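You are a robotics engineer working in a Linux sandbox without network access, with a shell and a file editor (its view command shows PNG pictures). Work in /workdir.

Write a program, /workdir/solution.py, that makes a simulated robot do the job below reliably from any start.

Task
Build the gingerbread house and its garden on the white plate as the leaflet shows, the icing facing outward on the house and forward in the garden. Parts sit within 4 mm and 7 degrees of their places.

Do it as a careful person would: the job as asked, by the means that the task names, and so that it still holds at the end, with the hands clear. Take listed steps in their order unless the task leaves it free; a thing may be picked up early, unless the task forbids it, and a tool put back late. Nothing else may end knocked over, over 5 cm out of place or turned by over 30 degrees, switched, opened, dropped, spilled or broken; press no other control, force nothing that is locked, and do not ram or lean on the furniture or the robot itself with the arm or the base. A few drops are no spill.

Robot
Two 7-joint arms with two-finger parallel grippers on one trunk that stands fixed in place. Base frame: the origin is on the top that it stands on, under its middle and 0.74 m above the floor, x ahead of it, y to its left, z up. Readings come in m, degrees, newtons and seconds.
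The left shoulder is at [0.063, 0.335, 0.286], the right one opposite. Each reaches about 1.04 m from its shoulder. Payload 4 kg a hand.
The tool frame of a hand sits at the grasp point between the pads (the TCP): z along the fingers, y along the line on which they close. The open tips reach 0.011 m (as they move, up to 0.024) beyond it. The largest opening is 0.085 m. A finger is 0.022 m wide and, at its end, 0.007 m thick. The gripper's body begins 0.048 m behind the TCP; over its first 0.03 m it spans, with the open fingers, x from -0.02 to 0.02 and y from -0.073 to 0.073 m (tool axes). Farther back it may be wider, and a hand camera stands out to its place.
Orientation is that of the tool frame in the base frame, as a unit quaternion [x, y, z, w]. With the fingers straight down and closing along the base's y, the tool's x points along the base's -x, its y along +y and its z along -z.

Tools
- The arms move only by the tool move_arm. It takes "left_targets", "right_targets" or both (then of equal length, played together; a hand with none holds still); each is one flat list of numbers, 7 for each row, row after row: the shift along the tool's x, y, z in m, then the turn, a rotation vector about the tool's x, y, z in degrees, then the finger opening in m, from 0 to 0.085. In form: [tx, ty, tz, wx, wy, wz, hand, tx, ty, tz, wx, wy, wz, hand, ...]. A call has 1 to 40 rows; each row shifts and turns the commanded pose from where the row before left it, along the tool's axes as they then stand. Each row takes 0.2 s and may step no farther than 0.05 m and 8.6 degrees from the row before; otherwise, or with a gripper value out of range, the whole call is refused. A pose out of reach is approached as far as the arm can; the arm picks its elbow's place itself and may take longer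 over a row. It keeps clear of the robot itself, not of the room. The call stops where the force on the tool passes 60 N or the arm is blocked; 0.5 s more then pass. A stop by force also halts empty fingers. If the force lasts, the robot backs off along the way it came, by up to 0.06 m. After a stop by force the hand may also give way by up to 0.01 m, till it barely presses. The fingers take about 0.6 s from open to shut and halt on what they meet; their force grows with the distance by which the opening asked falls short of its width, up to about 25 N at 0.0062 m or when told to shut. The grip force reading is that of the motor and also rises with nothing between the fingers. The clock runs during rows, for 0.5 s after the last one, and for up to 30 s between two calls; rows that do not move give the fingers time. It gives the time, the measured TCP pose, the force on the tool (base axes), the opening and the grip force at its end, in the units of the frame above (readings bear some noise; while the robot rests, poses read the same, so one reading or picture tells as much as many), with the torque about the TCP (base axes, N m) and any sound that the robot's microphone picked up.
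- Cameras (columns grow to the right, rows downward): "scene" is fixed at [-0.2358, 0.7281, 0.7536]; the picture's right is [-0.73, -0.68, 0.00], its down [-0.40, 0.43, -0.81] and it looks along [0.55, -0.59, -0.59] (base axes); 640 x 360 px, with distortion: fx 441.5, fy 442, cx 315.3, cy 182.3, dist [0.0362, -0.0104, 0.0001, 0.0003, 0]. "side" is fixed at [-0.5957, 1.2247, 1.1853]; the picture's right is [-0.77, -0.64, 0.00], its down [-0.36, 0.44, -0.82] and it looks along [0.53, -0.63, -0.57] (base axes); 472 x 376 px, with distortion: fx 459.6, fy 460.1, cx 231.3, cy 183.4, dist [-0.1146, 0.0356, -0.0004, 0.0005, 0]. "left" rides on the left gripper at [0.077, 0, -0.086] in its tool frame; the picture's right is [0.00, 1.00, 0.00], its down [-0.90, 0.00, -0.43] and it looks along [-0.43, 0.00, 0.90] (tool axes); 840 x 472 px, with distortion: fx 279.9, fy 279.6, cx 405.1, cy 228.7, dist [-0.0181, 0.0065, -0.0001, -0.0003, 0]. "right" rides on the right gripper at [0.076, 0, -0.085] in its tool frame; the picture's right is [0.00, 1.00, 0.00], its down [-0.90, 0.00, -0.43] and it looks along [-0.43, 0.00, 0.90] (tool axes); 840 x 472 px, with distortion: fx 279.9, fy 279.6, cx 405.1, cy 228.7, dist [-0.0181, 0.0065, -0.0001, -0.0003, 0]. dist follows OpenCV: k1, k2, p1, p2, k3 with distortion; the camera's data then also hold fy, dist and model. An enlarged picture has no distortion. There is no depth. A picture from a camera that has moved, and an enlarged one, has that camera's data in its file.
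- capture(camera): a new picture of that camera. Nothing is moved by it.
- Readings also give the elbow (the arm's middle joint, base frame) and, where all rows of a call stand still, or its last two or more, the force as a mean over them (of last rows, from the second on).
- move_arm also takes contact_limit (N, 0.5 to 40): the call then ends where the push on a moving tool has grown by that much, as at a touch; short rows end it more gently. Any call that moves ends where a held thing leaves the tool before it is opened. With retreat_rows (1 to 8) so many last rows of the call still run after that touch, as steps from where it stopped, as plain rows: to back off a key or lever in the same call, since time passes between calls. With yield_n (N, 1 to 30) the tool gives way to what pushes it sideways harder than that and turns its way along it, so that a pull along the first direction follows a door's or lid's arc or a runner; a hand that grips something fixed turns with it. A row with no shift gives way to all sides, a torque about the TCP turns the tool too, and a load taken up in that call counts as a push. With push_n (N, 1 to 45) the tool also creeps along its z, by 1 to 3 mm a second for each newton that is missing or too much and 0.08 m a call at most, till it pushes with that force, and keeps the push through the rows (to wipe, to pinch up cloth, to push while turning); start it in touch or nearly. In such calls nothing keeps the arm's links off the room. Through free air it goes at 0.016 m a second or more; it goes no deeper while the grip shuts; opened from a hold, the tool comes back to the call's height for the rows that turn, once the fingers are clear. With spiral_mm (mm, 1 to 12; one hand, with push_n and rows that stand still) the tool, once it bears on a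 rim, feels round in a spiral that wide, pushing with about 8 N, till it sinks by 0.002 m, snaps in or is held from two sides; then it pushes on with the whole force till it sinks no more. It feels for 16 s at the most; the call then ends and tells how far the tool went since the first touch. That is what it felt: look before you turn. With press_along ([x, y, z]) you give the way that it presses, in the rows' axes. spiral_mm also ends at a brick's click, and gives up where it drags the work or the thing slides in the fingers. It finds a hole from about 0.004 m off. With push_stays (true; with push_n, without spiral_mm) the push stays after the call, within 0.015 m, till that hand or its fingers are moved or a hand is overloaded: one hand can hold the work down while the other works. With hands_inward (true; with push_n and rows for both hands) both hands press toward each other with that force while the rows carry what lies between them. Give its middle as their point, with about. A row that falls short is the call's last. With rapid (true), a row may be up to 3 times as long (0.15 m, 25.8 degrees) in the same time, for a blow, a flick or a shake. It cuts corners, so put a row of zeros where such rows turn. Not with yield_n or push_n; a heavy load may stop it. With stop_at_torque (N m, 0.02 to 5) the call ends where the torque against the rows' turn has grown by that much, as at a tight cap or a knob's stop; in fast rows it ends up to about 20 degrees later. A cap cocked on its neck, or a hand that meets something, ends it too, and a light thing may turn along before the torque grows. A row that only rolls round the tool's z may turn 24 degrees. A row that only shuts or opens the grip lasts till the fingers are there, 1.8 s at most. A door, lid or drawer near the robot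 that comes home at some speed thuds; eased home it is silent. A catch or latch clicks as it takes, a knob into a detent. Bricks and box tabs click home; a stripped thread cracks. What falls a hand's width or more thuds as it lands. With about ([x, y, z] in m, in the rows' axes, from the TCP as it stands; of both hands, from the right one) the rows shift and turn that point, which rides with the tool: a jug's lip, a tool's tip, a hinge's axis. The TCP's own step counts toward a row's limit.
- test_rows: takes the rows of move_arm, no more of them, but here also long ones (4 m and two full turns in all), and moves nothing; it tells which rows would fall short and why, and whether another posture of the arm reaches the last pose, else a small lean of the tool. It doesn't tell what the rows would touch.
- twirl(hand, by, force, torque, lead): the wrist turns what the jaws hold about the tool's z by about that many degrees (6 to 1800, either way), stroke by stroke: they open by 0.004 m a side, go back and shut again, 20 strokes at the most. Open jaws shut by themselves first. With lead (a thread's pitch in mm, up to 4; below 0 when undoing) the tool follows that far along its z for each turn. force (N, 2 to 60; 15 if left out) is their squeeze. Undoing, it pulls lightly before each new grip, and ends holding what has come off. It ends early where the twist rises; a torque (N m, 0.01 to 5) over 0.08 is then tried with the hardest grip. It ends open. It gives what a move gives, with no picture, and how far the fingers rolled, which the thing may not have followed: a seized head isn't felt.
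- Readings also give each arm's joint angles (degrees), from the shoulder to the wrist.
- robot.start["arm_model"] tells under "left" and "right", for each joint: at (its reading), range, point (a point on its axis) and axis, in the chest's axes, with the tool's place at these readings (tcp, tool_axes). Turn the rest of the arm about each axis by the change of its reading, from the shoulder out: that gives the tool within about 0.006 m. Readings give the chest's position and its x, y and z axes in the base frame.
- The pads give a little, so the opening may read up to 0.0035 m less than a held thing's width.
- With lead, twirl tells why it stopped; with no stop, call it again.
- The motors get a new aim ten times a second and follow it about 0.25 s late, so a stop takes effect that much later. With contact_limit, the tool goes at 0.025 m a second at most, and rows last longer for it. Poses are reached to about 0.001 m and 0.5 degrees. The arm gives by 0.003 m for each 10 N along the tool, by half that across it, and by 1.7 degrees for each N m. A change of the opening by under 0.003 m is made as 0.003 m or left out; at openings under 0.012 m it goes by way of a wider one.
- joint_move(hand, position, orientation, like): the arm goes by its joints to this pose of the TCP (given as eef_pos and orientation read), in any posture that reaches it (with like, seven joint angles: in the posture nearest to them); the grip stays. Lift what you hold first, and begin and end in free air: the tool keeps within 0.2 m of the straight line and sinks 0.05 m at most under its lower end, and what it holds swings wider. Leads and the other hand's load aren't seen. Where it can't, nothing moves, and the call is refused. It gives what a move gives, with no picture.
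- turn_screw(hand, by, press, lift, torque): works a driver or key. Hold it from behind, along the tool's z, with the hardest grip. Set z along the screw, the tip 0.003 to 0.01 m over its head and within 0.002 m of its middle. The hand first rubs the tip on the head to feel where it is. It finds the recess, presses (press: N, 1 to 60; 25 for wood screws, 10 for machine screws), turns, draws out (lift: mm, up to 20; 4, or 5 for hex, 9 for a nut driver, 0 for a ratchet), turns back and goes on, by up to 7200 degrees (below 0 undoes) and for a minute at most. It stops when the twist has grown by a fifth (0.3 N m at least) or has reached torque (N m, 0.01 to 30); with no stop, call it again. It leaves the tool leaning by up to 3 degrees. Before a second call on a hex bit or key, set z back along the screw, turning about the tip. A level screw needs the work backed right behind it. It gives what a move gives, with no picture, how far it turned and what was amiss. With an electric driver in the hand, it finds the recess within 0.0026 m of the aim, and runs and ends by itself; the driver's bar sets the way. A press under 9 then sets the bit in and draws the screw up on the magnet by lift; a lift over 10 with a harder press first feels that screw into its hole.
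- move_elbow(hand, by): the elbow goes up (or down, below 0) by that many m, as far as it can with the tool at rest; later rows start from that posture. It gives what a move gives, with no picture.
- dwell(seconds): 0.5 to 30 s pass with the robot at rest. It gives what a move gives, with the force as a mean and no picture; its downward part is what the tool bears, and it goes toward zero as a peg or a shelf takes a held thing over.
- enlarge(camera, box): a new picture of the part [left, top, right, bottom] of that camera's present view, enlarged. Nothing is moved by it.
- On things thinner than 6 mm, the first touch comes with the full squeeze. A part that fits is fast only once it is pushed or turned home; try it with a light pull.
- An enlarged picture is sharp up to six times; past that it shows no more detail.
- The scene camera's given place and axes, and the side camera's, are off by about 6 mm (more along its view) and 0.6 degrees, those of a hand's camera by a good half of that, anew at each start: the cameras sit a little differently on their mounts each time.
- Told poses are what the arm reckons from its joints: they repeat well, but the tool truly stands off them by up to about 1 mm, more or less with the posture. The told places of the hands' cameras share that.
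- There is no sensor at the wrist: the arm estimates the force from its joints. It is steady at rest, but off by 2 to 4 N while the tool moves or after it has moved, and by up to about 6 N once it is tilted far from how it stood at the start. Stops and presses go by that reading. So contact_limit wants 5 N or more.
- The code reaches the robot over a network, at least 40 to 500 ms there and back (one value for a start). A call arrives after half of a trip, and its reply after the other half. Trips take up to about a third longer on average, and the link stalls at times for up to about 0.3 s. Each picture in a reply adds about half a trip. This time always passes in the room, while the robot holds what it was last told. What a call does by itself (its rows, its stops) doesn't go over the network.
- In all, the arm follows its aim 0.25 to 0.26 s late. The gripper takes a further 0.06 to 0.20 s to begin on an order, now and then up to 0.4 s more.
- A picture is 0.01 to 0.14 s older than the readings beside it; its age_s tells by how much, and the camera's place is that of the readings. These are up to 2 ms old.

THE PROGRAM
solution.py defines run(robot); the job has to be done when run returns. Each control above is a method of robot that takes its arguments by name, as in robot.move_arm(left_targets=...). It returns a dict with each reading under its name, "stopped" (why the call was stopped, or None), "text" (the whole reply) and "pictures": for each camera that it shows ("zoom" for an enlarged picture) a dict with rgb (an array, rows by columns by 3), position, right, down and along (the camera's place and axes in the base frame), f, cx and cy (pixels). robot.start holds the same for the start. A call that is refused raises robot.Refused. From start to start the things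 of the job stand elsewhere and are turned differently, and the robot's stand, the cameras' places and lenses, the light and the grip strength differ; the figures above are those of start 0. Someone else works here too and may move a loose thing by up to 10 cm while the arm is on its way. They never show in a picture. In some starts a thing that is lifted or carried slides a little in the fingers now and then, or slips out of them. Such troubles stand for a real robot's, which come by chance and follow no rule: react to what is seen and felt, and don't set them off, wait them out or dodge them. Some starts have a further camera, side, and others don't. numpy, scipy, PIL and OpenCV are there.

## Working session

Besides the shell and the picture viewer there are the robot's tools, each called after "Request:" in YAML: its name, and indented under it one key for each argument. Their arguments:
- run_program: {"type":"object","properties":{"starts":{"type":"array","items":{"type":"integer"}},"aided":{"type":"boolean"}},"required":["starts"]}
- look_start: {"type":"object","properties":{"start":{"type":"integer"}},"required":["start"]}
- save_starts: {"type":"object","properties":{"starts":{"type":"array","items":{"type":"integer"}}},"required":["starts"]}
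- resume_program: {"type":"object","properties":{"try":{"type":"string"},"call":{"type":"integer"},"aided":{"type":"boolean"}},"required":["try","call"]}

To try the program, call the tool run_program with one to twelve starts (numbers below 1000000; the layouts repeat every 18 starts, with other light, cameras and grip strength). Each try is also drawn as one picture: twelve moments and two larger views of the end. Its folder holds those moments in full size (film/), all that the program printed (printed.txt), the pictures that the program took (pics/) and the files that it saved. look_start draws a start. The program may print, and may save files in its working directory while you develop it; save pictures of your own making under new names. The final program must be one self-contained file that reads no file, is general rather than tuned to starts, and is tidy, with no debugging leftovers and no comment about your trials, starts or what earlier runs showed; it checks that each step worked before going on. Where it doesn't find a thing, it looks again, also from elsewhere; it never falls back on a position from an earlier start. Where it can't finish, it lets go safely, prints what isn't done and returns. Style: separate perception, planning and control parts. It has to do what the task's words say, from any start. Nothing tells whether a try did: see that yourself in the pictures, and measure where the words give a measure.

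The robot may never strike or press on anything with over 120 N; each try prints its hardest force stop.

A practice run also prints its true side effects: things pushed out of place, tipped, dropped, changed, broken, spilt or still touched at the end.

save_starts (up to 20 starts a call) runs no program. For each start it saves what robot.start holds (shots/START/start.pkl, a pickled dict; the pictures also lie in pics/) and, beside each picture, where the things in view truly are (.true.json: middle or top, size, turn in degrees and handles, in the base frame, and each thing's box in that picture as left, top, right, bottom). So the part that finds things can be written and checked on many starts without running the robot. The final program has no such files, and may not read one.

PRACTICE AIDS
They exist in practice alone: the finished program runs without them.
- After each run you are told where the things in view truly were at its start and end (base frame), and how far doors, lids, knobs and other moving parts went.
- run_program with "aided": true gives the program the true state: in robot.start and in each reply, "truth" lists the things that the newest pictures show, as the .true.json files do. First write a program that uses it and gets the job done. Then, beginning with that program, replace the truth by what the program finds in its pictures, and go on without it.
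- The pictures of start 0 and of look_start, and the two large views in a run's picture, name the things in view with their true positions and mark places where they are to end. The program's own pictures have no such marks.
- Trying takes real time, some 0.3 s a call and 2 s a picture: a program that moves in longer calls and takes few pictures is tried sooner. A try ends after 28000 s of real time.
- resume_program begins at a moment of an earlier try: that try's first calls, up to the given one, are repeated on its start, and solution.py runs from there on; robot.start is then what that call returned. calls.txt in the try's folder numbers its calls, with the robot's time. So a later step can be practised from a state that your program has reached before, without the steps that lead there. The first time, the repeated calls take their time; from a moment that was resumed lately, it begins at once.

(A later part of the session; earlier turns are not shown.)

```bash
cd /workdir; cat src/s6_job.py
```

```text
# ==================================================================================================
# The job
# ==================================================================================================

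PLATE_SPOTS = np.array([(0.28, -0.02, 0.0), (0.3, 0.2, 0.0), (0.3, -0.25, 0.0), (0.45, 0.0, 0.0)])
TRAY_SPOTS = np.array([(0.3, -0.34, 0.03), (0.3, 0.31, 0.03)])
SEARCH_SPOTS = np.vstack([PLATE_SPOTS, [(0.3, -0.52, 0.0), (0.3, 0.52, 0.0)], TRAY_SPOTS])
ANY_ROLL = (0, 90, 180, 270)


class Crew:
    """The two arms and what they know: moves them about without collisions, and looks for things."""

    def __init__(self, robot):
        self.arms = [Arm(robot, side) for side in ("right", "left")]
        self.world = World(self.arms)

    def nearest_arm(self, point):
        return min(self.arms, key=lambda arm: (bool(arm.held), length(arm.kinematics.shoulder - point)))

    # ---- Getting about ----

    def try_to_go(self, arm, posture):
        if np.degrees(np.abs(posture - arm.joints).max()) < 1.5:
            return True
        for refused in range(4):
            routes = plan_routes(arm.kinematics, arm.joints, posture, arm.in_tool(), self.world.obstacles(arm))
            route = next(itertools.islice(routes, refused, None), None)
            if route is None or arm.follow(route):
                return route is not None
        return False

    def go_above(self, arm, tool):
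        """Brings a hand to free air above a pose, with the other arm out of the way."""
        self.park(self.world.other(arm))
        postures, margins = arm.kinematics.solve(aloft(tool, arm.in_tool())[None])
        if margins[0] < 0 or not self.try_to_go(arm, postures[0]):
            raise Trouble(f"the {arm.side} arm has no free way")

    def try_to_park(self, arm):
        return self.try_to_go(arm, np.r_[REST[:6], arm.joints[6]])

    def park(self, arm):
        if not self.try_to_park(arm):
            raise Trouble(f"the {arm.side} arm has no free way to its rest")

    def retreat(self):
        """Brings both arms from wherever they are to their rests."""
        for arm in self.arms:
            arm.withdraw()
        for arm in [arm for arm in self.arms if not self.try_to_park(arm)]:
            self.park(arm)

    def take_stand(self, arm, target, eyes, rolls, squints=(0,), other_postures=None):
        """Brings an arm's camera to the best of the eyes that it can reach."""
        if arm.opening < WIDE_OPEN and not arm.held:
            arm.set_opening(WIDE_OPEN)
        obstacles = self.world.obstacles(arm, other_postures=other_postures)
        postures = itertools.islice(plan_views(arm, target, eyes, rolls, squints, obstacles), 12)
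        return any(self.try_to_go(arm, posture) for posture in postures)

    def views_of(self, arm, target, stands, distance, radius):
        """Views of a target from about each stand: an azimuth, an elevation and the camera's possible rolls."""
        other, views = self.world.other(arm), []
        self.park(other)
        for azimuth, elevation, rolls in stands:
            if self.take_stand(arm, target, eyes_near(target, azimuth, elevation, distance), rolls):
                views.append(arm.look(target, radius, join_balls([other.balls(), MAST])))
                keep('view', views[-1])  #DBG
        return views

    def views_around(self, arm, target, distance, radius, elevation=58, azimuths=(140, 90, 0)):
        side = np.sign(arm.kinematics.shoulder[1])
        stands = [(-azimuth * side, elevation, ANY_ROLL) for azimuth in azimuths]
        return self.views_of(arm, target, stands, distance, radius)

    # ---- The plate ----

    def search_plate(self):
        """The plate's pose and the arm that has seen it."""
        known = [plate[:3, 3] for plate in self.world.plates.values()][:1]
        for spot, arm in itertools.product([*known, *PLATE_SPOTS], self.arms[::-1]):
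            for view in self.views_of(arm, spot, [(180, 80, ANY_ROLL)], 0.45, 0.24) if not arm.held else []:
                found = find_plate(view, spot, self.world.built)
                log('plate', found.pose[:3, 3] / MM, yaw_of(found.pose), found.quality)  #DBG
                if found.quality > 0.6:
                    return levelled(found.pose, [shift(z=PLATE_TOP)]), arm
        raise Trouble("the plate was not found")

    def locate_plate(self):
        """Finds the plate and, the first time, how each hand's camera really sits."""
        plate, arm = self.search_plate()
        plates = self.world.plates
        if plates:
            moved = plate @ inverse(plates[arm])
            plates.update({arm: moved @ plates[arm] for arm in self.arms})
        else:
            plates.update({arm: self.calibrate_on(plate, arm) for arm in self.arms[::-1]})

    def calibrate_on(self, guess, arm):
        """Measures the plate and a camera's mount from four stands, and from others if these don't agree."""
        side = np.sign(arm.kinematics.shoulder[1])
        for swing, elevation in ((0, 62), (-20, 68), (20, 56)):
            stands = [((azimuth + swing) * side, elevation, [roll * side])
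                      for azimuth, roll in ((130, 0), (90, 90), (20, 180), (60, 270))]
            views = self.views_of(arm, guess[:3, 3], stands, 0.33, 0.14)
            if len(views) > 2:
                error, plate, quality = calibrate(views, guess)
                log('cal', arm.side, len(views), plate[:3, 3] / MM, yaw_of(plate), quality, step6(error))  #DBG
                if quality > 0.86:
                    arm.correction = arm.correction @ error
                    return plate
        raise Trouble("the plate could not be measured")

    # ---- The parts ----

    def survey(self, spot, distance=0.42, radius=0.21):
        """Looks at a spot from three sides: forgets loose parts that are in doubt and finds those that lack."""
        world, arm = self.world, self.nearest_arm(spot)
        views = self.views_around(arm, spot, distance, radius)
        if len(views) < 2:
            return views
        self.confirm_loose(arm, views, 4 * MM, 0.35)
        reconcile(views, world.loose + find_parts(views, spot, world.lacking(), world.parts(arm), 0.4))
        self.confirm_loose(arm, views, 2 * MM, 0.7)
        found = find_parts(views, spot, world.lacking(), world.parts(arm))
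        world.loose += found
        for part in found:
            self.make_out(part, views)
            world.loose.remove(part)
            world.adopt(arm, part)
            if part.centre[0] < 0.5:
                world.far_edge = max(world.far_edge, part.balls[:, 0].max())
        report_parts(found)  #DBG
        return views

    def confirm_loose(self, arm, views, reach, least_quality):
        """Fits anew the loose parts that should be in sight, and forgets those that are not seen well enough."""
        for part in list(self.world.loose):
            found = refit(part, views, self.world.parts(arm, part), reach)
            if sum(edges.expected > 20 for edges in found.traces) > 1:
                log('   again', part.shape.name, 'q %.2f' % found.quality, step6(inverse(part.pose) @ found.pose))  #DBG
                part.pose = found.pose
                if found.quality < least_quality or not part.sure:
                    self.world.loose.remove(part)

    def make_out(self, part, views):
        """Finds out which way a biscuit faces, looking at both its faces if the views don't tell."""
        arm = self.nearest_arm(part.centre)
        others = self.world.parts(arm, part)
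        known = identify(part, views, others)
        if known is None:
            facing = np.degrees(np.arctan2(part.pose[1, 1], part.pose[0, 1]))
            stands = [(facing + about, 48, ANY_ROLL) for about in (0, 180)]
            log('closer look at', part.shape.name)  #DBG
            known = identify(part, self.views_of(arm, part.centre, stands, 0.33, 0.08), others)
        part.sure = known is not None
        if known:
            part.shape, part.pose = known.shape, known.pose

    def take_stock(self):
        """Surveys both trays, and then the rest of the table for as long as a part is lacking."""
        for spot in TRAY_SPOTS:
            self.survey(spot)
        for spot in SEARCH_SPOTS:
            if self.world.lacking():
                self.survey(spot)

    def parts_for(self, place):
        parts = [part for part in self.world.loose if part.shape is place.shape and part.sure]
        if not parts:
            raise Trouble(f"no {place.shape.name} was found")
        return parts

    def inspect(self, places):
        """Looks at built parts from several sides; gives what is seen of those that are not in their places."""
        world = self.world
        arm = self.nearest_arm(world.plates[self.arms[0]][:3, 3])
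        plate, amiss = world.plates[arm], {}
        views = self.views_around(arm, plate[:3, 3] + 40 * MM * UP, 0.36, 0.17, 52, (180, 100, 0, -80))
        for view in views:
            seen = register(view.among(world.parts(arm)), plate, plate[:3, 3])
            if seen is None:
                raise Trouble("the plate is not where it was")
            view.pose = plate @ inverse(seen) @ view.pose
        for place in places:
            others = parts_on(plate, {other: pose for other, pose in world.built.items() if other is not place})
            found = refit_built(place, world.built[place], plate, views, others)
            log('   inspect', place.shape.name, 'q %.2f n %d' % (found.quality, found.in_sight), step6(inverse(plate @ place.pose) @ found.pose))  #DBG
            if found.quality > 0.4 and place.holds(inverse(plate) @ found.pose):
                world.built[place] = inverse(plate) @ found.pose
            elif found.in_sight > 40:
                amiss[place] = Part(place.shape, found.pose, found.quality > GOOD_FIT, plate[:3, :3] @ place.way_out)
        for view in views: keep('inspect', view, [(p.shape, p.pose) for p in world.parts(arm)])  #DBG
        return amiss


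class Pick:
    """Takes a part from where it stands."""

    def __init__(self, crew, transfer):
        self.crew, self.world = crew, crew.world
        self.arm, self.part, self.grasp = transfer.arm, transfer.part, transfer.grasp
        self.views = []

    def tool(self, back=0.0):
        return self.part.pose @ self.grasp.tool @ shift(z=-back)

    def look(self, reach, edge_on=False):
        """Fits the part anew. Edge-on and from close by, a biscuit shows well only where it is across the fingers."""
        part, others = self.part, self.world.parts(self.arm, self.part)
        self.views.append(self.arm.look(part.centre, 0.08))
        if edge_on:
            found = refit(part, self.views[-1:], others, reach, leeway(0, 8, 0, 0, 0, 0), part.pose)
        elif part.shape is ROOF:
            found = refit_roof(part.pose, self.views, others, reach)
        else:
            found = refit(part, self.views, others, reach)
        latest = Fit(found.pose, found.traces[-1:])
        keep('pick', self.views[-1], [(part.shape, found.pose)], found.traces[-1])  #DBG
        log('  pick look q %.2f n %d' % (latest.quality, latest.in_sight), step6(inverse(part.pose) @ found.pose))  #DBG
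        if latest.in_sight > 15 and latest.quality < 0.45:
            raise Trouble(f"the {part.shape.name} is not where it was")
        part.pose = found.pose

    def approach(self):
        """Comes down by stages, looking at each. The fingertips come close to a roof's face, so it gets one more."""
        arm, grip = self.arm, self.grasp.grip
        arm.set_opening(grip.width + OPEN_BY)
        self.crew.go_above(arm, self.tool(BACK_OFF))
        self.look(6 * MM)
        for back in [BACK_OFF, 20 * MM] if self.part.shape is ROOF else [BACK_OFF]:
            if not arm.advance(self.tool(back), 15 * MM):
                raise Trouble("the hand met something on its way down")
            self.look(3 * MM, edge_on=grip is FACE_GRIP)
        if not (arm.advance(self.tool(0.75 * back)) and arm.feel_toward(self.tool())):
            if self.part.lies:
                self.world.clutter = join_balls([self.world.clutter, arm.hand(-15 * MM)])
            raise Trouble(f"the fingers met something beside the {self.part.shape.name}")
        log('  at grasp', step6(inverse(self.tool()) @ arm.pose))  #DBG

    def lift(self):
        arm, part, grasp = self.arm, self.part, self.grasp
        if not arm.grip(grasp.grip):
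            raise Trouble(f"the fingers did not get hold of the {part.shape.name}")
        held = inverse(arm.pose) @ part.pose
        off_middle = transform(held @ grasp.tool, grasp.spot)[1]
        arm.held, arm.way_back = Part(part.shape, shifted(held, [0, -off_middle, 0])), []
        self.world.loose.remove(part)
        self.world.clutter = NO_BALLS
        if part.shape is ROOF and abs(part.pose[2, 3] - SKIN - TRAY_FLOOR) < 2.5 * MM:
            self.world.vacant.append(part.centre)
        arm.move(shifted(arm.aim, 16 * MM * part.way_out), 4 * MM)
        arm.withdraw()
        log('  lifted gap %.1f force %.1f' % (arm.gap / MM, arm.squeeze))  #DBG

    def perform(self):
        self.approach()
        self.lift()


class Placing:
    """Brings a held part into its place on the plate, watched from the side by the other arm."""
    HIGH, ENTERED = 16 * MM, 3.6 * MM
    OFFSETS = np.array([(0, 0), (0, 0), (0, 0), (0, 0.4), (0, -0.4), (0.5, 0), (-0.5, 0), (0, 0.8), (0, -0.8)]) * MM

    def __init__(self, crew, transfer):
        self.crew, self.world, self.transfer = crew, crew.world, transfer
        self.arm, self.watcher = transfer.arm, crew.world.other(transfer.arm)
        self.place, self.name = transfer.place, transfer.place.shape.name
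        self.plates, self.watched = dict(self.world.plates), False
        self.lined_up = self.place.depth + self.place.clear
        self.offset, self.drift = np.zeros(3), 0.0

    # ---- Poses, by their height over the part's seat ----

    @property
    def plate(self):
        return self.plates[self.arm]

    @property
    def way_out(self):
        return self.plate[:3, :3] @ self.place.way_out

    def part_at(self, height, aside=False):
        away = height * self.place.way_out + aside * np.array(self.place.aside) + self.offset
        return self.plate @ shifted(self.transfer.goal, away)

    def tool_at(self, height, aside=False):
        return self.part_at(height, aside) @ inverse(self.arm.held.pose)

    def waiting_tool(self):
        return self.tool_at(self.place.depth + self.HIGH, aside=True)

    # ---- Measuring ----

    def post_watcher(self, other_eye=None):
        """Brings the watcher to where it sees the part across the holding hand's line of sight, or another."""
        arm, high = self.arm, self.waiting_tool()
        low, seated = self.tool_at(self.lined_up), self.tool_at(0)
        sweep = [arm.pose, shifted(high, (arm.pose - high)[:3, 3] / 2), high, seated, seated @ shift(z=-BACK_OFF)]
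        standing = join_balls([part.balls[::3] for part in parts_on(self.plate, self.world.built)])
        blockers = join_balls([standing, MAST, move_balls(low, hand_balls(arm.opening))])
        part = Part(self.place.shape, low @ arm.held.pose)
        backdrop = standing if part.shape in (ROOF, *UPRIGHT_BISCUITS) else NO_BALLS
        other_eye = transform(low, arm.camera[:3, 3]) if other_eye is None else other_eye
        foot, eyes = eyes_beside(part, other_eye, blockers, backdrop)
        eyes = [(eye, cost + 2 * sum(angle_between(eye - foot, old - foot) < 20 for old in self.transfer.eyes_tried))
                for eye, cost in eyes]
        postures = arm.kinematics.solve(np.array(sweep))[0]
        posted = self.crew.take_stand(self.watcher, foot + 50 * MM * UP, eyes, ANY_ROLL, (-25, 0, 25), postures)
        self.transfer.eyes_tried.append(self.watcher.eye)
        self.plates[self.watcher] = self.world.plates[self.watcher]
        log('  watcher', posted, self.transfer.eyes_tried[-1] - foot)  #DBG
        return posted

    def views(self, part, across):
        """Both cameras' views of a part, each set right by where it shows the plate.

        If an eye is given to look across, the watcher moves on and adds a view from a second stand.
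        """
        target, views = part.centre, []
        radius = max(np.ptp(part.balls[:, :3], axis=0).max() / 2 + 12 * MM, 55 * MM)
        for arm in [self.arm] + [self.watcher] * self.watched * (1 if across is None else 2):
            if len(views) == 2:
                self.post_watcher(across)
            view = arm.look(target, radius, self.world.other(arm).hand())
            plate = register(view.among(self.world.parts(arm) + [part]), self.plates[arm], target)
            view.plate_trace = _D['plate_trace']  #DBG
            if plate is None:
                keep('lost', view)  #DBG
                raise Trouble("the plate is not where it was")
            self.plates[arm] = plate
            view.pose = self.plate @ inverse(plate) @ view.pose
            views.append(view)
        return views

    def find(self, part, reach, blockers=NO_BALLS, flat=False, search=False, across=None):
        """Fits the part that is, or has just been, between the fingers.

        A part that hangs flat between the pads is square to them. A search allows for a slide.
        """
        views = [view.among(parts_on(self.plate, self.world.built), blockers) for view in self.views(part, across)]
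        frame, askew = self.arm.pose @ shift(*self.transfer.grasp.spot), 0.22 if flat else 2
        local = inverse(frame) @ part.pose

        def fit_from(slide):
            guess = frame @ slide @ (squared(local) if flat else local)
            return fit(part.shape, guess, views, leeway(4, 2, 4, askew, 5, askew), reach, frame)

        found = fit_from(np.eye(4))
        if search and found.quality < 0.6:
            slides = [shift(z=z * MM) @ turn("y", angle) for z in (0, 8) for angle in (-30, -15, 0, 15, 30)]
            slid = best_of(map(fit_from, slides[:2] + slides[3:]))
            found = slid if slid.quality > found.quality + 0.15 else found
        for view, edges in zip(views, found.traces):  #DBG
            keep('put', view, [(part.shape, found.pose)], edges)  #DBG
        log('   part q %.2f' % found.quality, [(e.matches(), e.expected) for e in found.traces], step6(inverse(part.pose) @ found.pose), 'from seat', step6(inverse(self.part_at(0)) @ found.pose))  #DBG
        return found

    def measure(self, reach, search=False, second_opinion=False):
        """Finds anew how the part sits in the fingers; gives by how much that has changed."""
        part = self.arm.carried
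        blind = sight_share(part, self.arm.eye) < 0.4
        across = self.watcher.eye if blind else self.arm.eye if second_opinion else None
        found = self.find(part, reach, flat=self.transfer.grasp.grip is FACE_GRIP, search=search, across=across)
        if found.quality < 0.35:
            if self.arm.squeeze < WEAK_GRIP / 2:
                self.arm.note_loss()
            raise Trouble(f"the {self.name} is not seen in the fingers")
        self.arm.held.pose = inverse(self.arm.pose) @ found.pose
        return length((Part(part.shape, found.pose).balls - part.balls)[:, :3]).max()

    # ---- Moving ----

    def hover(self):
        for _ in range(3):
            self.crew.go_above(self.arm, self.waiting_tool())
            self.watched = self.post_watcher()
            if self.measure(8 * MM, search=True) < 12 * MM:
                return
        raise Trouble(f"the {self.name} does not keep still in the fingers")

    def lower(self):
        arm, waiting = self.arm, self.waiting_tool()
        if not (arm.advance(shifted(waiting, 70 * MM * UP), 15 * MM) and arm.feel_toward(waiting)):
            raise Trouble(f"the {self.name} met something on its way down")
        if self.measure(4 * MM, search=True) > 3 * MM:
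            arm.move(self.waiting_tool(), 5 * MM)
        arm.advance(self.tool_at(self.lined_up + 2 * MM, aside=True), 5 * MM)

    def descend(self, heights, give):
        """Lowers the part by steps, until the arm's lag and the push that it feels come to so much give."""
        arm, force = self.arm, self.arm.force
        for height in dict.fromkeys(np.maximum(heights, self.place.drop)):
            tool = self.tool_at(height)
            arm.move(tool, 2 * MM)
            lag, push = dot((arm.pose - tool)[:3, 3], self.way_out), dot(arm.force - force, self.way_out)
            log('    h %.1f lag %.1f push %.1f' % (height / MM, lag / MM, push), step6(inverse(self.part_at(height)) @ arm.carried.pose), 'F', arm.force, 'g %.1f/%.1f' % (arm.gap / MM, arm.squeeze))  #DBG
            if arm.stopped or lag > give / 3 and lag + GIVE_PER_NEWTON * push > give:
                return

    def line_up(self, second_opinion):
        """Hangs the part just above its place and measures it there."""
        for _ in range(3):
            self.arm.move(self.tool_at(self.lined_up), 4 * MM)
            if self.measure(3 * MM, second_opinion=second_opinion) < 2.5 * MM:
                return

    def enter(self, offset):
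        """Tries to bring the part past the rim of its place; true if it is seen to be in, else it is lifted again."""
        arm, depth, along = self.arm, self.place.depth, self.transfer.goal[:3, 0]
        above = arm.aim
        self.offset = (offset[0] + self.drift) * along + offset[1] * np.cross(self.place.way_out, along)
        self.descend([depth + MM], 2.2 * MM)
        self.descend([depth - 1.6 * MM, depth - self.ENTERED], 1.3 * MM)
        wanted = Part(self.place.shape, self.part_at(depth - self.ENTERED))
        found = self.find(arm.carried, 4 * MM, holder_balls(Part(wanted.shape, self.part_at(0))))
        seen = Part(wanted.shape, found.pose)
        too_high = dot(seen.foot_ends - wanted.foot_ends, self.way_out).max()
        astray = length((seen.balls - wanted.balls)[:, :3]).max()
        log('  enter rise %.1f far %.1f' % (too_high / MM, astray / MM))  #DBG
        if found.quality > 0.35 and too_high < 1.9 * MM and astray < 3.6 * MM:
            return True
        if found.quality > 0.7 and wanted.shape in UPRIGHT_BISCUITS:
            self.allow_for_catch(found.pose)
        arm.move(above, 4 * MM)
        return False

    def allow_for_catch(self, pose):
        """A biscuit that has swung in the fingers is caught at the end of its slot where it is higher."""
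        self.arm.held.pose = inverse(self.arm.pose) @ pose
        slope = dot(pose[:3, 0], self.way_out)
        if abs(slope) > np.radians(1.8):
            self.drift -= 0.35 * MM * np.sign(slope)

    def insert(self):
        self.arm.way_back.append(self.tool_at(self.lined_up + 2 * MM))
        for tries, offset in enumerate(self.OFFSETS):
            self.line_up(second_opinion=tries in (2, 5))
            if self.enter(offset):
                return self.descend([self.place.depth - 7 * MM, 0.0], 2.2 * MM)
        raise Trouble(f"the {self.name} does not go into its place")

    def let_go(self):
        """Releases the part and backs off; true if the part is then seen in its place."""
        arm, part = self.arm, self.arm.carried
        self.offset = np.zeros(3)
        self.world.built[self.place] = inverse(self.plate) @ part.pose
        arm.way_back = [arm.aim @ shift(z=-BACK_OFF)]
        arm.release()
        arm.move(arm.way_back.pop(), 6 * MM)
        seated = self.world.built.pop(self.place)
        try:
            found = self.find(Part(part.shape, self.part_at(0)), 4 * MM, holder_balls(part))
            seated = inverse(self.plate) @ found.pose
        finally:
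            self.world.built[self.place] = seated
        self.crew.try_to_park(self.watcher)
        arm.withdraw()
        return found.quality > 0.45 and self.place.holds(seated)

    def perform(self):
        self.hover()
        self.lower()
        self.insert()
        return self.let_go()


class Job:
    """Works through the leaflet. After a setback it backs off, looks at everything anew and carries on."""

    def __init__(self, robot):
        self.crew = Crew(robot)
        self.world, self.transfer = self.crew.world, None
        self.amiss = []

    def carry_on(self):
        self.crew.retreat()
        self.crew.locate_plate()
        if self.transfer and self.transfer.arm.held:
            self.deliver()
        self.transfer = None
        self.crew.take_stock()
        for _ in range(2 * len(ALL_PLACES)):
            if self.world.open_places():
                self.transfer = self.plan(self.world.open_places())
                log('== %s by %s cost %.1f' % (self.transfer.part.shape.name, self.transfer.arm.side, self.transfer.cost))  #DBG
                Pick(self.crew, self.transfer).perform()
                self.deliver()
                save_state(self)  #DBG
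            elif self.review(ALL_PLACES, fixed=BEARING_PLACES):
                return

    def plan(self, places):
        """The next transfer. A lying lollipop may have rolled, and may have to be laid elsewhere first."""
        crew, world, place = self.crew, self.world, places[0]
        if place.shape not in LOLLIPOPS or not crew.parts_for(place)[0].lies:
            alike = [other for other in places if other.shape is place.shape]
            transfer = plan_next(world, crew.parts_for(place), alike)
        else:
            views = crew.survey(crew.parts_for(place)[0].centre, 0.3, 0.11)
            part = crew.parts_for(place)[0]
            felt = world.clutter
            world.clutter = join_balls([felt, find_clutter(views, part, world.parts(crew.arms[0], part))])
            keep('clutter', views[-1], [(part.shape, part.pose)], dots=world.clutter[:, :3])  #DBG
            transfer = plan_from_lying(world, part, place)
            if transfer is None:
                world.clutter = NO_BALLS
                transfer = plan_from_lying(world, part, place)
        if transfer is None:
            raise Trouble(f"no way was found to bring the {place.shape.name} to its place")
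        return transfer

    def deliver(self):
        """Brings the held part to its place. After several setbacks, one that can lie is put back for a new grip."""
        transfer = self.transfer
        setbacks = self.world.failed.count(transfer)
        if setbacks == 2:
            transfer.arm.held.pose = inverse(transfer.grasp.tool)
        if setbacks > 3 and transfer.part.shape not in UPRIGHT_BISCUITS:
            self.lay_down(transfer.part.pose)
        elif transfer.place not in ALL_PLACES:
            self.lay_down(transfer.goal)
        elif not Placing(self.crew, transfer).perform():
            self.review([transfer.place])
        self.transfer = None

    def lay_down(self, pose):
        arm = self.transfer.arm
        tool = pose @ inverse(arm.held.pose)
        self.crew.go_above(arm, tool)
        arm.advance(shifted(tool, 30 * MM * UP), 15 * MM)
        arm.feel_toward(tool)
        self.world.loose.append(arm.carried)
        arm.way_back = [arm.aim @ shift(z=-BACK_OFF)]
        arm.release()
        arm.withdraw()

    def review(self, places, fixed=()):
        """Inspects places and reopens those that are amiss, unless they are fixed; true if none is reopened."""
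        amiss = self.crew.inspect(places)
        self.amiss = [place for place in amiss if place in fixed]
        reopened = [place for place in amiss if place not in fixed]
        for place in reopened:
            log('REOPEN', place.shape.name)  #DBG
            del self.world.built[place]
            self.world.loose += [amiss[place]] * amiss[place].sure
        return not reopened

    def note_setback(self):
        if self.transfer:
            self.world.failed.append(self.transfer)

    def wind_up(self):
        """Puts back what is still held and takes the hands away."""
        self.crew.retreat()
        if self.transfer and self.transfer.arm.held:
            self.lay_down(self.transfer.part.pose)
            self.crew.retreat()

    def undone(self):
        return [place.shape.name for place in ALL_PLACES if place not in self.world.built or place in self.amiss]


def run(robot):
    begin(robot)  #DBG
    job = Job(robot)
    restore(job)  #DBG
    setbacks = Counter()
    while max(setbacks.values(), default=0) < 7 and setbacks.total() < 25:
        try:
            job.carry_on()
            break
        except (Trouble, robot.Refused) as trouble:
            print("Setback:", trouble)
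            log('TROUBLE', trouble)  #DBG
            setbacks[len(job.world.built)] += 1
            job.note_setback()
            if give_up(setbacks): break  #DBG
    for _ in range(3):
        try:
            job.wind_up()
            break
        except (Trouble, robot.Refused) as trouble:
            print("Setback while winding up:", trouble)
    print("Not done: " + ", ".join(job.undone()) if job.undone() else "The house and its garden are built.")
    log('END', job.undone())  #DBG
```

```bash
cd /workdir; awk '{print substr($0,1,170)}' runs/036_start147/calls.txt | sed -n '560,760p' | cut -c1-120 | head -210
```

```text
560 1123.4 s enlarge
561 1125.8 s move_arm
562 1129.3 s move_arm
563 1129.6 s enlarge
564 1130.4 s enlarge
565 1132.6 s move_arm
566 1133.7 s move_arm
567 1134.0 s enlarge
568 1134.8 s enlarge
569 1136.5 s move_arm
570 1137.6 s move_arm
571 1138.7 s move_arm
572 1138.9 s enlarge
573 1139.7 s enlarge
574 1141.6 s move_arm
575 1142.7 s move_arm
576 1144.0 s move_arm
577 1146.4 s move_arm
578 1146.6 s enlarge
579 1147.3 s enlarge
580 1151.4 s joint_move
581 1152.9 s move_arm
582 1160.9 s move_arm
583 1163.8 s joint_move
584 1166.5 s joint_move
585 1169.3 s joint_move
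586 1172.0 s joint_move
587 1174.8 s joint_move
588 1175.0 s enlarge
589 1176.8 s move_arm
590 1177.0 s enlarge
591 1178.2 s move_arm
592 1180.3 s move_arm
593 1182.0 s move_arm
594 1183.9 s move_arm
595 1185.9 s move_arm
596 1187.8 s move_arm
597 1189.9 s move_arm
598 1191.8 s move_arm
599 1193.8 s move_arm
600 1195.7 s move_arm
601 1197.4 s move_arm
602 1200.1 s move_arm
603 1202.4 s joint_move
604 1204.8 s joint_move
605 1206.6 s move_arm
606 1209.3 s joint_move
607 1211.5 s joint_move
608 1211.8 s enlarge
609 1212.5 s enlarge
610 1214.7 s move_arm
611 1218.2 s move_arm
612 1218.4 s enlarge
613 1219.3 s enlarge
614 1224.0 s joint_move
615 1224.2 s enlarge
616 1226.0 s move_arm
617 1227.3 s move_arm
618 1228.2 s move_arm
619 1228.5 s enlarge
620 1229.2 s enlarge
621 1238.2 s joint_move
622 1238.4 s enlarge
623 1240.3 s move_arm
624 1241.4 s move_arm
625 1242.5 s move_arm
626 1242.8 s enlarge
627 1243.5 s enlarge
628 1245.5 s move_arm
629 1246.4 s move_arm
630 1246.6 s enlarge
631 1247.4 s enlarge
632 1251.4 s joint_move
633 1254.1 s joint_move
634 1254.3 s enlarge
635 1256.0 s move_arm
636 1257.1 s move_arm
637 1258.1 s move_arm
638 1258.4 s enlarge
639 1259.1 s enlarge
640 1261.0 s move_arm
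641 1262.1 s move_arm
642 1263.6 s move_arm
643 1266.0 s move_arm
644 1266.2 s enlarge
645 1266.9 s enlarge
646 1270.4 s joint_move
647 1273.2 s joint_move
648 1274.7 s move_arm
649 1277.3 s joint_move
650 1279.8 s joint_move
651 1285.0 s joint_move
652 1290.0 s joint_move
653 1295.1 s joint_move
654 1295.3 s enlarge
655 1298.2 s joint_move
656 1298.4 s enlarge
657 1300.8 s joint_move
658 1303.0 s joint_move
659 1303.2 s enlarge
660 1334.4 s move_arm
661 1336.7 s joint_move
662 1339.3 s joint_move
663 1341.9 s joint_move
664 1344.5 s joint_move
665 1344.7 s enlarge
666 1347.1 s move_arm
667 1347.3 s enlarge
668 1348.5 s move_arm
669 1350.6 s move_arm
670 1352.3 s move_arm
671 1354.3 s move_arm
672 1356.0 s move_arm
673 1357.9 s move_arm
674 1359.8 s move_arm
675 1361.9 s move_arm
676 1363.8 s move_arm
677 1365.8 s move_arm
678 1367.7 s move_arm
679 1369.8 s move_arm
680 1371.9 s move_arm
681 1373.5 s move_arm
682 1376.0 s move_arm
683 1377.0 s joint_move
684 1379.7 s joint_move
685 1382.4 s joint_move
686 1384.9 s move_arm
687 1386.8 s move_arm
688 1388.2 s move_arm
689 1390.1 s move_arm
690 1392.2 s move_arm
691 1393.2 s joint_move
692 1394.9 s move_arm
693 1398.1 s joint_move
694 1398.3 s enlarge
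695 1401.3 s joint_move
696 1401.5 s enlarge
697 1405.4 s joint_move
698 1405.6 s enlarge
699 1415.0 s move_arm
700 1415.9 s joint_move
701 1423.3 s joint_move
702 1423.6 s enlarge
703 1426.2 s move_arm
704 1426.4 s enlarge
705 1427.7 s move_arm
706 1429.8 s move_arm
707 1431.3 s move_arm
708 1433.0 s move_arm
709 1434.9 s move_arm
710 1436.8 s move_arm
711 1438.8 s move_arm
712 1440.7 s move_arm
713 1442.6 s move_arm
714 1444.5 s move_arm
715 1446.2 s move_arm
716 1448.8 s move_arm
717 1449.7 s joint_move
718 1458.9 s joint_move
719 1462.2 s joint_move
720 1462.4 s enlarge
721 1463.2 s enlarge
722 1465.5 s move_arm
723 1469.0 s move_arm
724 1469.2 s enlarge
725 1470.0 s enlarge
726 1472.0 s move_arm
727 1472.9 s move_arm
728 1473.1 s enlarge
729 1473.8 s enlarge
730 1475.4 s move_arm
731 1476.5 s move_arm
732 1477.6 s move_arm
733 1477.8 s enlarge
734 1478.6 s enlarge
735 1480.4 s move_arm
736 1481.5 s move_arm
737 1482.8 s move_arm
738 1485.2 s move_arm
739 1485.4 s enlarge
740 1486.2 s enlarge
741 1489.7 s joint_move
742 1491.4 s move_arm
743 1495.4 s move_arm
744 1496.8 s joint_move
745 1499.7 s joint_move
746 1502.5 s joint_move
747 1505.3 s joint_move
748 1507.8 s joint_move
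749 1510.3 s joint_move
750 1512.8 s joint_move
751 1513.0 s enlarge
752 1515.2 s move_arm
753 1515.4 s enlarge
754 1516.7 s move_arm
755 1518.7 s move_arm
756 1520.3 s move_arm
757 1522.2 s move_arm
758 1523.9 s move_arm
759 1525.6 s move_arm
760 1527.5 s move_arm
```

```bash
cd /workdir; cat src/s5_control.py
```

```text
# ==================================================================================================
# Control
# ==================================================================================================

TOUCH = 6.0
WEAK_GRIP = 1.4
GIVE_PER_NEWTON = 0.35 * MM


class Trouble(Exception):
    """A step did not work out."""


class Arm:
    """One arm with its gripper and camera.

    Its aim is the pose that it should have. The pose that the robot is commanded differs from that
    by the error which the arm has shown lately. Its way back leads from the work to free air.
    """

    def __init__(self, robot, side):
        self.robot, self.side = robot, side
        self.kinematics = Kinematics(robot.start, side)
        self.note(robot.start)
        self.start_from(self.pose)
        self.opening, self.held, self.way_back = WIDE_OPEN, None, []
        self.lens = View(robot.start["pictures"][side])
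        self.mount, self.correction = inverse(self.pose) @ self.lens.told, np.eye(4)

    def note(self, reply):
        position, orientation, joints, force, self.gap, self.squeeze = (
            reply[f"{self.side}_{name}"]
            for name in ("eef_pos", "orientation", "joint angles", "ft_force", "finger_gap", "gripper_force"))
        self.pose = make_pose(Rotation.from_quat(orientation).as_matrix(), position)
        self.joints, self.force, self.stopped = np.radians(joints), np.array(force), reply["stopped"]
        noted(self, reply)  #DBG

    def start_from(self, pose):
        self.aim, self.command, self.errors = pose, pose, [np.zeros(6)]

    # ---- Where it is ----

    @property
    def camera(self):
        return self.mount @ self.correction

    @property
    def eye(self):
        return transform(self.pose, self.camera[:3, 3])

    @property
    def carried(self):
        """The held part as it stands in the base frame."""
        return Part(self.held.shape, self.pose @ self.held.pose)

    def in_tool(self):
        return join_balls([hand_balls(self.opening), self.held.balls if self.held else NO_BALLS])

    def balls(self, postures=None):
        """The whole arm with what it holds, as it stands or in all of some postures."""
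        postures = self.joints[None] if postures is None else postures
        return join_balls([*self.kinematics.body(postures, self.in_tool()), self.kinematics.column])

    def hand(self, back=1.0):
        """The hand as it stands, from the tips to so far behind the tool's origin."""
        balls = hand_balls(self.gap)
        return move_balls(self.pose, balls[balls[:, 2] > -back])

    # ---- Looking ----

    def look(self, target, radius, blockers=NO_BALLS):
        """An enlarged view of all that lies within a radius of the target."""
        local = transform(inverse(self.pose @ self.camera), target)
        size = np.array(self.lens.rgb.shape[1::-1])
        scale = self.lens.f / max(local[2], 0.05)
        half = size * np.clip(scale * radius / size[1], 1 / 12, 0.499)
        middle = np.clip(scale * local[:2] + self.lens.middle, half, size - half)
        box = np.round(np.r_[middle - half, middle + half]).astype(int).tolist()
        picture = self.robot.enlarge(camera=self.side, box=box)["pictures"]["zoom"]
        return View(picture, self.correction, join_balls([self.hand(80 * MM), blockers]))

    # ---- Moving ----

    def follow(self, route):
        """Moves through the postures of a route, by the joints; false if the robot finds no way to one of them."""
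        for first, last in zip(route, route[1:]):
            count = int(np.ceil(np.degrees(np.abs(last - first)[:6].max()) / 50 + 1e-3))
            for joints in np.linspace(first, last, count + 1)[1:]:
                pose = self.kinematics.forward(joints[None])[0][0]
                try:
                    self.note(self.robot.joint_move(
                        hand=self.side, position=pose[:3, 3].tolist(), like=np.degrees(joints).tolist(),
                        orientation=Rotation.from_matrix(pose[:3, :3]).as_quat().tolist()))
                except self.robot.Refused:
                    return False
                self.start_from(pose)
                self.check()
                if self.stopped:
                    raise Trouble(f"the {self.side} arm was stopped on its way")
        return True

    def move(self, goal, pace=25 * MM, **options):
        """Moves the tool in a straight line, by so much a row; false if something stopped it."""
        whole = step_of(inverse(self.command) @ goal @ nudge(-np.median(self.errors[-7:], axis=0)))
        count = min(int(max(length(whole[:3]) / pace, np.degrees(length(whole[3:])) / 5)) + 1, 40)
        rows, command = [], self.command
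        for share in np.arange(1, count + 1) / count:
            step = step_of(inverse(command) @ self.command @ nudge(share * whole))
            along, about = np.round(step[:3], 4), np.round(np.degrees(step[3:]), 1)
            command = command @ nudge(np.r_[along, np.radians(about)])
            rows.append([*along, *about, self.opening])
        self.play(rows, **options)
        self.aim, self.command = goal, command
        self.errors.append(step_of(inverse(command) @ self.pose))
        self.check()
        return not self.stopped

    def advance(self, goal, pace=25 * MM, **options):
        """Moves toward the work and remembers the way back."""
        self.way_back.append(self.aim)
        return self.move(goal, pace, **options)

    def feel_toward(self, goal):
        """Advances gently; false at a touch.

        As the force reading wanders, a stop counts only if it comes again or the tool then stays short of its goal.
        """
        if self.advance(goal, contact_limit=TOUCH):
            return True
        return self.move(goal, contact_limit=TOUCH) and dot((goal - self.pose)[:3, 3], goal[:3, 2]) < 1.5 * MM

    def withdraw(self):
        """Goes back the way it came, and up to free air."""
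        while self.way_back:
            self.move(self.way_back.pop(), 8 * MM)
        above = aloft(self.aim, self.in_tool())
        if above[2, 3] > self.aim[2, 3] + MM:
            self.move(above, 15 * MM)

    def play(self, rows, **options):
        self.note(self.robot.move_arm(**{f"{self.side}_targets": np.ravel(rows).tolist()}, **options))

    def check(self):
        """Takes note of a stop, of a pose that was not reached and of a load that is lost."""
        if not self.stopped and length((self.pose - self.command)[:3, 3]) > 10 * MM:
            self.stopped = "fell short"
        if self.stopped:
            self.start_from(self.pose)
        if self.held and "left the tool" in str(self.stopped):
            self.note_loss()

    def note_loss(self):
        name = self.held.shape.name
        self.release()
        raise Trouble(f"the {name} slipped out of the fingers")

    # ---- Gripping ----

    def set_opening(self, *openings):
        self.opening = openings[-1]
        self.play([[0, 0, 0, 0, 0, 0, opening] for opening in openings for _ in range(2)])
        self.check()

    def grip(self, grip):
        """Shuts the fingers by stages; true if they hold.

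        The parts are brittle, so the opening asked stays within a millimetre of the narrowest that has been read.
        The jaws stop a little differently each time, so they shut anew until they press about as hard as they can.
        """
        narrowest, touches, misses = grip.width + 2.2 * MM, 0, 0
        for _ in range(24):
            asked = min(grip.width, narrowest) - (0.6 + 0.1 * (misses // 2)) * MM
            asked = max(asked, narrowest - 0.9 * MM, grip.least)
            self.set_opening(asked + 5 * MM, asked)
            log('   grip %.1f -> %.1f %.1f N' % (asked / MM, self.gap / MM, self.squeeze))  #DBG
            touched = self.squeeze > WEAK_GRIP / 2
            misses = 0 if self.gap < narrowest else misses + (not touched)
            narrowest = min(narrowest, self.gap)
            if not grip.least - 0.4 * MM <= self.gap < asked + 4 * MM:
                break
            square = asked < grip.width - 0.35 * MM or touches > 4
            if square and self.squeeze >= max(grip.firm - 0.3 * touches, WEAK_GRIP):
                return True
            touches += touched
        self.set_opening(max(self.gap, grip.width) + OPEN_BY)
        return False

    def release(self):
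        self.held = None
        self.set_opening(self.gap + OPEN_BY)
```

```bash
cd /workdir; sed -n '380,560p' runs/036_start147/calls.txt | awk '{printf "%s:%s:%s  ", $1,$2,$4} END{print ""}'; cat dev/mont.py
```

```text
380:753.4:joint_move  381:757.0:joint_move  382:757.2:enlarge  383:758.0:enlarge  384:760.6:move_arm  385:764.1:move_arm  386:764.3:enlarge  387:765.0:enlarge  388:766.8:move_arm  389:767.7:move_arm  390:768.0:enlarge  391:768.7:enlarge  392:771.4:move_arm  393:772.5:move_arm  394:773.5:move_arm  395:773.7:enlarge  396:774.4:enlarge  397:775.9:move_arm  398:777.4:move_arm  399:779.8:move_arm  400:780.0:enlarge  401:780.7:enlarge  402:784.3:joint_move  403:787.1:move_arm  404:791.2:joint_move  405:795.2:joint_move  406:795.4:enlarge  407:797.2:move_arm  408:797.4:enlarge  409:798.7:move_arm  410:800.8:move_arm  411:802.3:move_arm  412:804.3:move_arm  413:806.2:move_arm  414:808.1:move_arm  415:810.0:move_arm  416:812.0:move_arm  417:813.5:move_arm  418:816.2:move_arm  419:818.4:joint_move  420:820.6:joint_move  421:823.5:joint_move  422:825.9:joint_move  423:826.1:enlarge  424:826.9:enlarge  425:831.3:move_arm  426:834.2:joint_move  427:837.1:joint_move  428:839.5:joint_move  429:841.8:joint_move  430:842.8:joint_move  431:846.0:joint_move  432:849.0:joint_move  433:849.1:enlarge  434:855.8:joint_move  435:858.8:joint_move  436:860.5:move_arm  437:864.6:joint_move  438:868.6:joint_move  439:868.8:enlarge  440:871.5:joint_move  441:871.7:enlarge  442:875.1:joint_move  443:875.3:enlarge  444:886.6:joint_move  445:889.8:joint_move  446:892.9:joint_move  447:893.1:enlarge  448:895.6:joint_move  449:895.8:enlarge  450:899.2:joint_move  451:899.4:enlarge  452:906.5:move_arm  453:909.0:joint_move  454:914.5:joint_move  455:914.7:enlarge  456:916.6:move_arm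  457:916.8:enlarge  458:918.1:move_arm  459:920.2:move_arm  460:921.7:move_arm  461:923.6:move_arm  462:925.5:move_arm  463:927.5:move_arm  464:929.4:move_arm  465:931.3:move_arm  466:932.9:move_arm  467:934.2:move_arm  468:936.1:move_arm  469:939.4:joint_move  470:940.4:joint_move  471:941.4:joint_move  472:944.5:joint_move  473:947.5:joint_move  474:947.7:enlarge  475:954.3:joint_move  476:957.3:joint_move  477:959.0:move_arm  478:962.2:joint_move  479:965.1:joint_move  480:965.3:enlarge  481:968.0:joint_move  482:968.2:enlarge  483:971.7:joint_move  484:971.9:enlarge  485:981.8:joint_move  486:984.9:joint_move  487:988.0:joint_move  488:988.2:enlarge  489:990.8:joint_move  490:991.0:enlarge  491:994.4:joint_move  492:994.6:enlarge  493:1002.6:move_arm  494:1005.1:joint_move  495:1012.3:joint_move  496:1012.5:enlarge  497:1014.4:move_arm  498:1014.6:enlarge  499:1015.9:move_arm  500:1018.0:move_arm  501:1019.5:move_arm  502:1021.4:move_arm  503:1023.3:move_arm  504:1025.2:move_arm  505:1027.8:move_arm  506:1029.5:move_arm  507:1031.0:move_arm  508:1033.8:move_arm  509:1034.7:joint_move  510:1037.3:joint_move  511:1039.8:joint_move  512:1042.8:joint_move  513:1045.0:joint_move  514:1045.3:enlarge  515:1046.1:enlarge  516:1048.5:move_arm  517:1052.0:move_arm  518:1052.3:enlarge  519:1053.1:enlarge  520:1055.5:move_arm  521:1056.6:move_arm  522:1057.0:enlarge  523:1057.8:enlarge  524:1059.6:move_arm  525:1060.7:move_arm  526:1061.8:move_arm  527:1062.0:enlarge  528:1062.8:enlarge  529:1064.7:move_arm  530:1065.8:move_arm  531:1067.3:move_arm  532:1069.6:move_arm  533:1069.9:enlarge  534:1070.6:enlarge  535:1073.6:joint_move  536:1075.8:joint_move  537:1077.3:move_arm  538:1079.0:move_arm  539:1080.0:joint_move  540:1086.0:joint_move  541:1092.1:joint_move  542:1092.3:enlarge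  543:1094.1:move_arm  544:1094.3:enlarge  545:1095.6:move_arm  546:1097.7:move_arm  547:1099.2:move_arm  548:1101.1:move_arm  549:1103.0:move_arm  550:1104.9:move_arm  551:1106.9:move_arm  552:1108.8:move_arm  553:1110.3:move_arm  554:1113.1:move_arm  555:1114.1:joint_move  556:1116.4:joint_move  557:1118.5:joint_move  558:1122.4:joint_move  559:1122.7:enlarge  560:1123.4:enlarge  
import sys, cv2, numpy as np
def mont(files,out,cols=2,w=840):
    a=[]
    for f in files:
        im=cv2.imread(f) if isinstance(f,str) else f
        im=cv2.resize(im,(w,int(round(im.shape[0]*w/im.shape[1]))),interpolation=cv2.INTER_AREA)
        if isinstance(f,str): cv2.putText(im,f.split('/')[-1][:-4],(4,16),0,0.5,(0,255,255),1)
        a.append(im)
    h=max(x.shape[0] for x in a); a=[np.pad(x,((0,h-x.shape[0]),(0,0),(0,0))) for x in a]
    while len(a)%cols: a.append(np.zeros_like(a[0]))
    cv2.imwrite(out,np.vstack([np.hstack(a[i:i+cols]) for i in range(0,len(a),cols)]))
if __name__=='__main__':
    mont(sys.argv[3:],'/workdir/v/a.png',int(sys.argv[1]),int(sys.argv[2]))
```

```bash
cd /workdir/runs/036_start147/pics; ls | grep -E '^(40|42|43|44|45|47|48|49|51)' | grep png | tr '\n' ' '; python3 /workdir/dev/mont.py 4 480 406_zoom.png 408_zoom.png 423_zoom.png 424_zoom.png 433_zoom.png 439_zoom.png 447_zoom.png 455_zoom.png 457_zoom.png 474_zoom.png 480_zoom.png 488_zoom.png 496_zoom.png 498_zoom.png 514_zoom.png 515_zoom.png
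```

```text
407_zoom.png 409_zoom.png 425_zoom.png 426_zoom.png 429_zoom.png 430_zoom.png 433_zoom.png 434_zoom.png 439_zoom.png 440_zoom.png 444_zoom.png 445_zoom.png 450_zoom.png 452_zoom.png 478_zoom.png 485_zoom.png 487_zoom.png 489_zoom.png 493_zoom.png 495_zoom.png 497_zoom.png [ WARN:0@0.020] global loadsave.cpp:275 findDecoder imread_('406_zoom.png'): can't open/read file: check file path/integrity
Traceback (most recent call last):
  File "/workdir/dev/mont.py", line 13, in <module>
    mont(sys.argv[3:],'/workdir/v/a.png',int(sys.argv[1]),int(sys.argv[2]))
    ~~~~^^^^^^^^^^^^^^^^^^^^^^^^^^^^^^^^^^^^^^^^^^^^^^^^^^^^^^^^^^^^^^^^^^^
  File "/workdir/dev/mont.py", line 6, in mont
    im=cv2.resize(im,(w,int(round(im.shape[0]*w/im.shape[1]))),interpolation=cv2.INTER_AREA)
                                  ^^^^^^^^
AttributeError: 'NoneType' object has no attribute 'shape'
```

View /workdir/v/a.png

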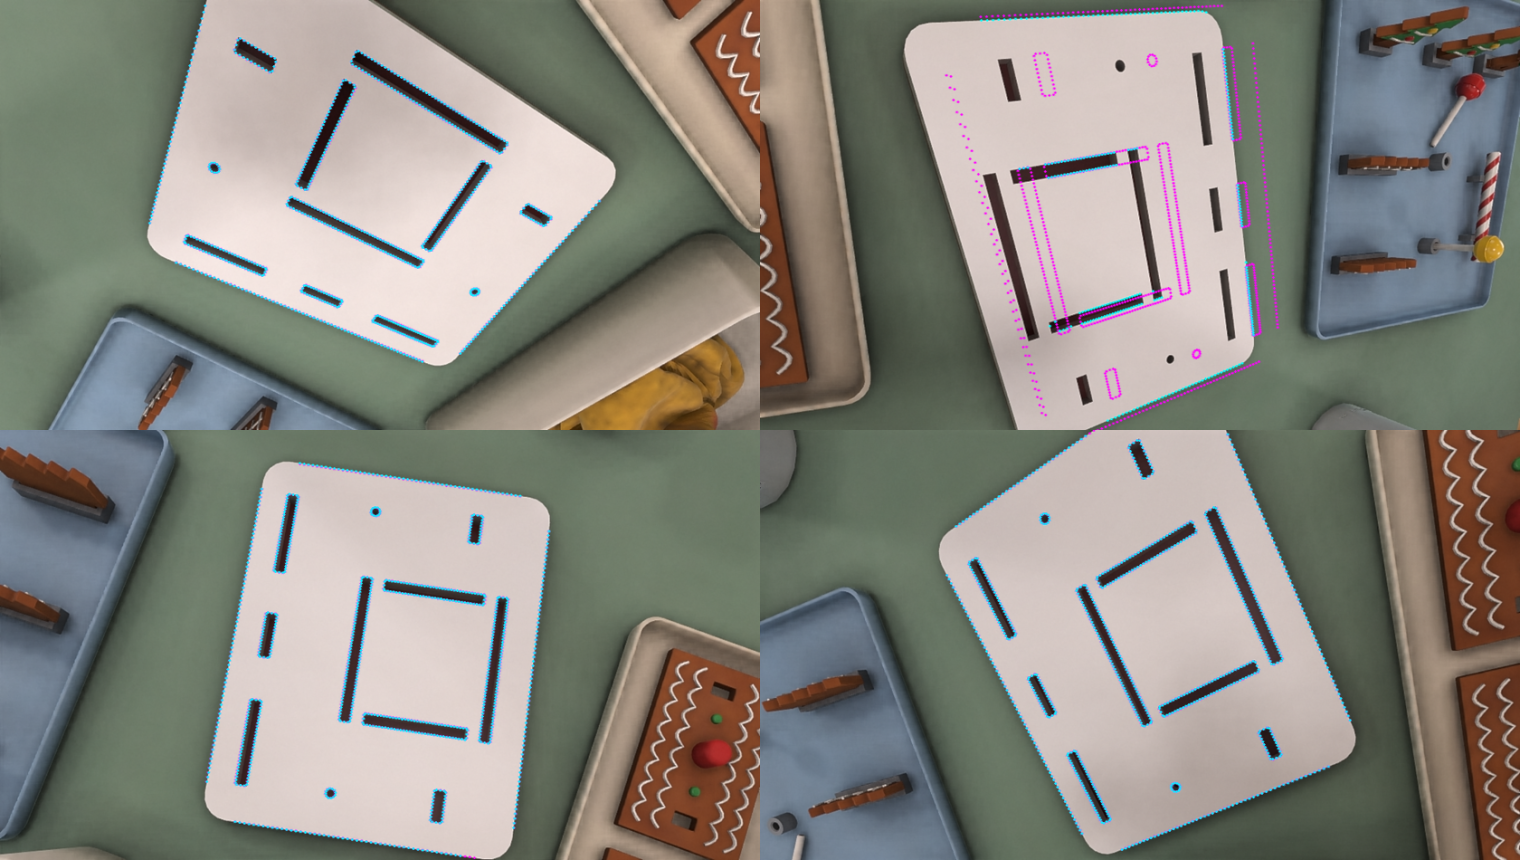

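```bash
cd /workdir/runs/036_start147; python3 - <<'E'
import os,re
calls=[l.split() for l in open('calls.txt') if 'enlarge' in l]
pics=sorted(f for f in os.listdir('pics') if f.endswith('zoom.png'))
print(len(calls),len(pics))
for c,p in zip(calls,pics):
    if 770<float(c[1])<1100: print(c[0],c[1],p,end=' | ')
E
head -5 calls.txt; cat pics/407_zoom.json | head -50 | tr -d '\n '
```

```text
245 245
395 773.7 439_zoom.png | 396 774.4 440_zoom.png | 400 780.0 444_zoom.png | 401 780.7 445_zoom.png | 406 795.4 450_zoom.png | 408 797.4 452_zoom.png | 423 826.1 468_zoom.png | 424 826.9 469_zoom.png | 433 849.1 478_zoom.png | 439 868.8 485_zoom.png | 441 871.7 487_zoom.png | 443 875.3 489_zoom.png | 447 893.1 493_zoom.png | 449 895.8 495_zoom.png | 451 899.4 497_zoom.png | 455 914.7 502_zoom.png | 457 916.8 504_zoom.png | 474 947.7 521_zoom.png | 480 965.3 528_zoom.png | 482 968.2 530_zoom.png | 484 971.9 532_zoom.png | 488 988.2 536_zoom.png | 490 991.0 538_zoom.png | 492 994.6 540_zoom.png | 496 1012.5 545_zoom.png | 498 1014.6 547_zoom.png | 514 1045.3 563_zoom.png | 515 1046.1 564_zoom.png | 518 1052.3 567_zoom.png | 519 1053.1 568_zoom.png | 522 1057.0 571_zoom.png | 523 1057.8 572_zoom.png | 527 1062.0 577_zoom.png | 528 1062.8 578_zoom.png | 533 1069.9 583_zoom.png | 534 1070.6 584_zoom.png | 542 1092.3 592_zoom.png | 544 1094.3 594_zoom.png | 1 2.9 s joint_move
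2 5.6 s joint_move
3 8.2 s joint_move
4 10.9 s joint_move
5 13.2 s joint_move
{"position":[0.343,-0.461,0.2513],"right":[-0.1368,-0.9572,-0.2551],"down":[-0.8285,-0.0306,0.5592],"along":[-0.543,0.2879,-0.7888],"f":739.6,"cx":346.1,"cy":390.1,"age_s":0.066}
```

```bash
cd /workdir/runs/036_start147/pics; python3 /workdir/dev/mont.py 4 480 450_zoom.png 452_zoom.png 468_zoom.png 469_zoom.png 478_zoom.png 493_zoom.png 495_zoom.png 497_zoom.png 502_zoom.png 504_zoom.png 521_zoom.png 536_zoom.png 538_zoom.png 545_zoom.png 547_zoom.png 563_zoom.png
```

```text
(no output)
```

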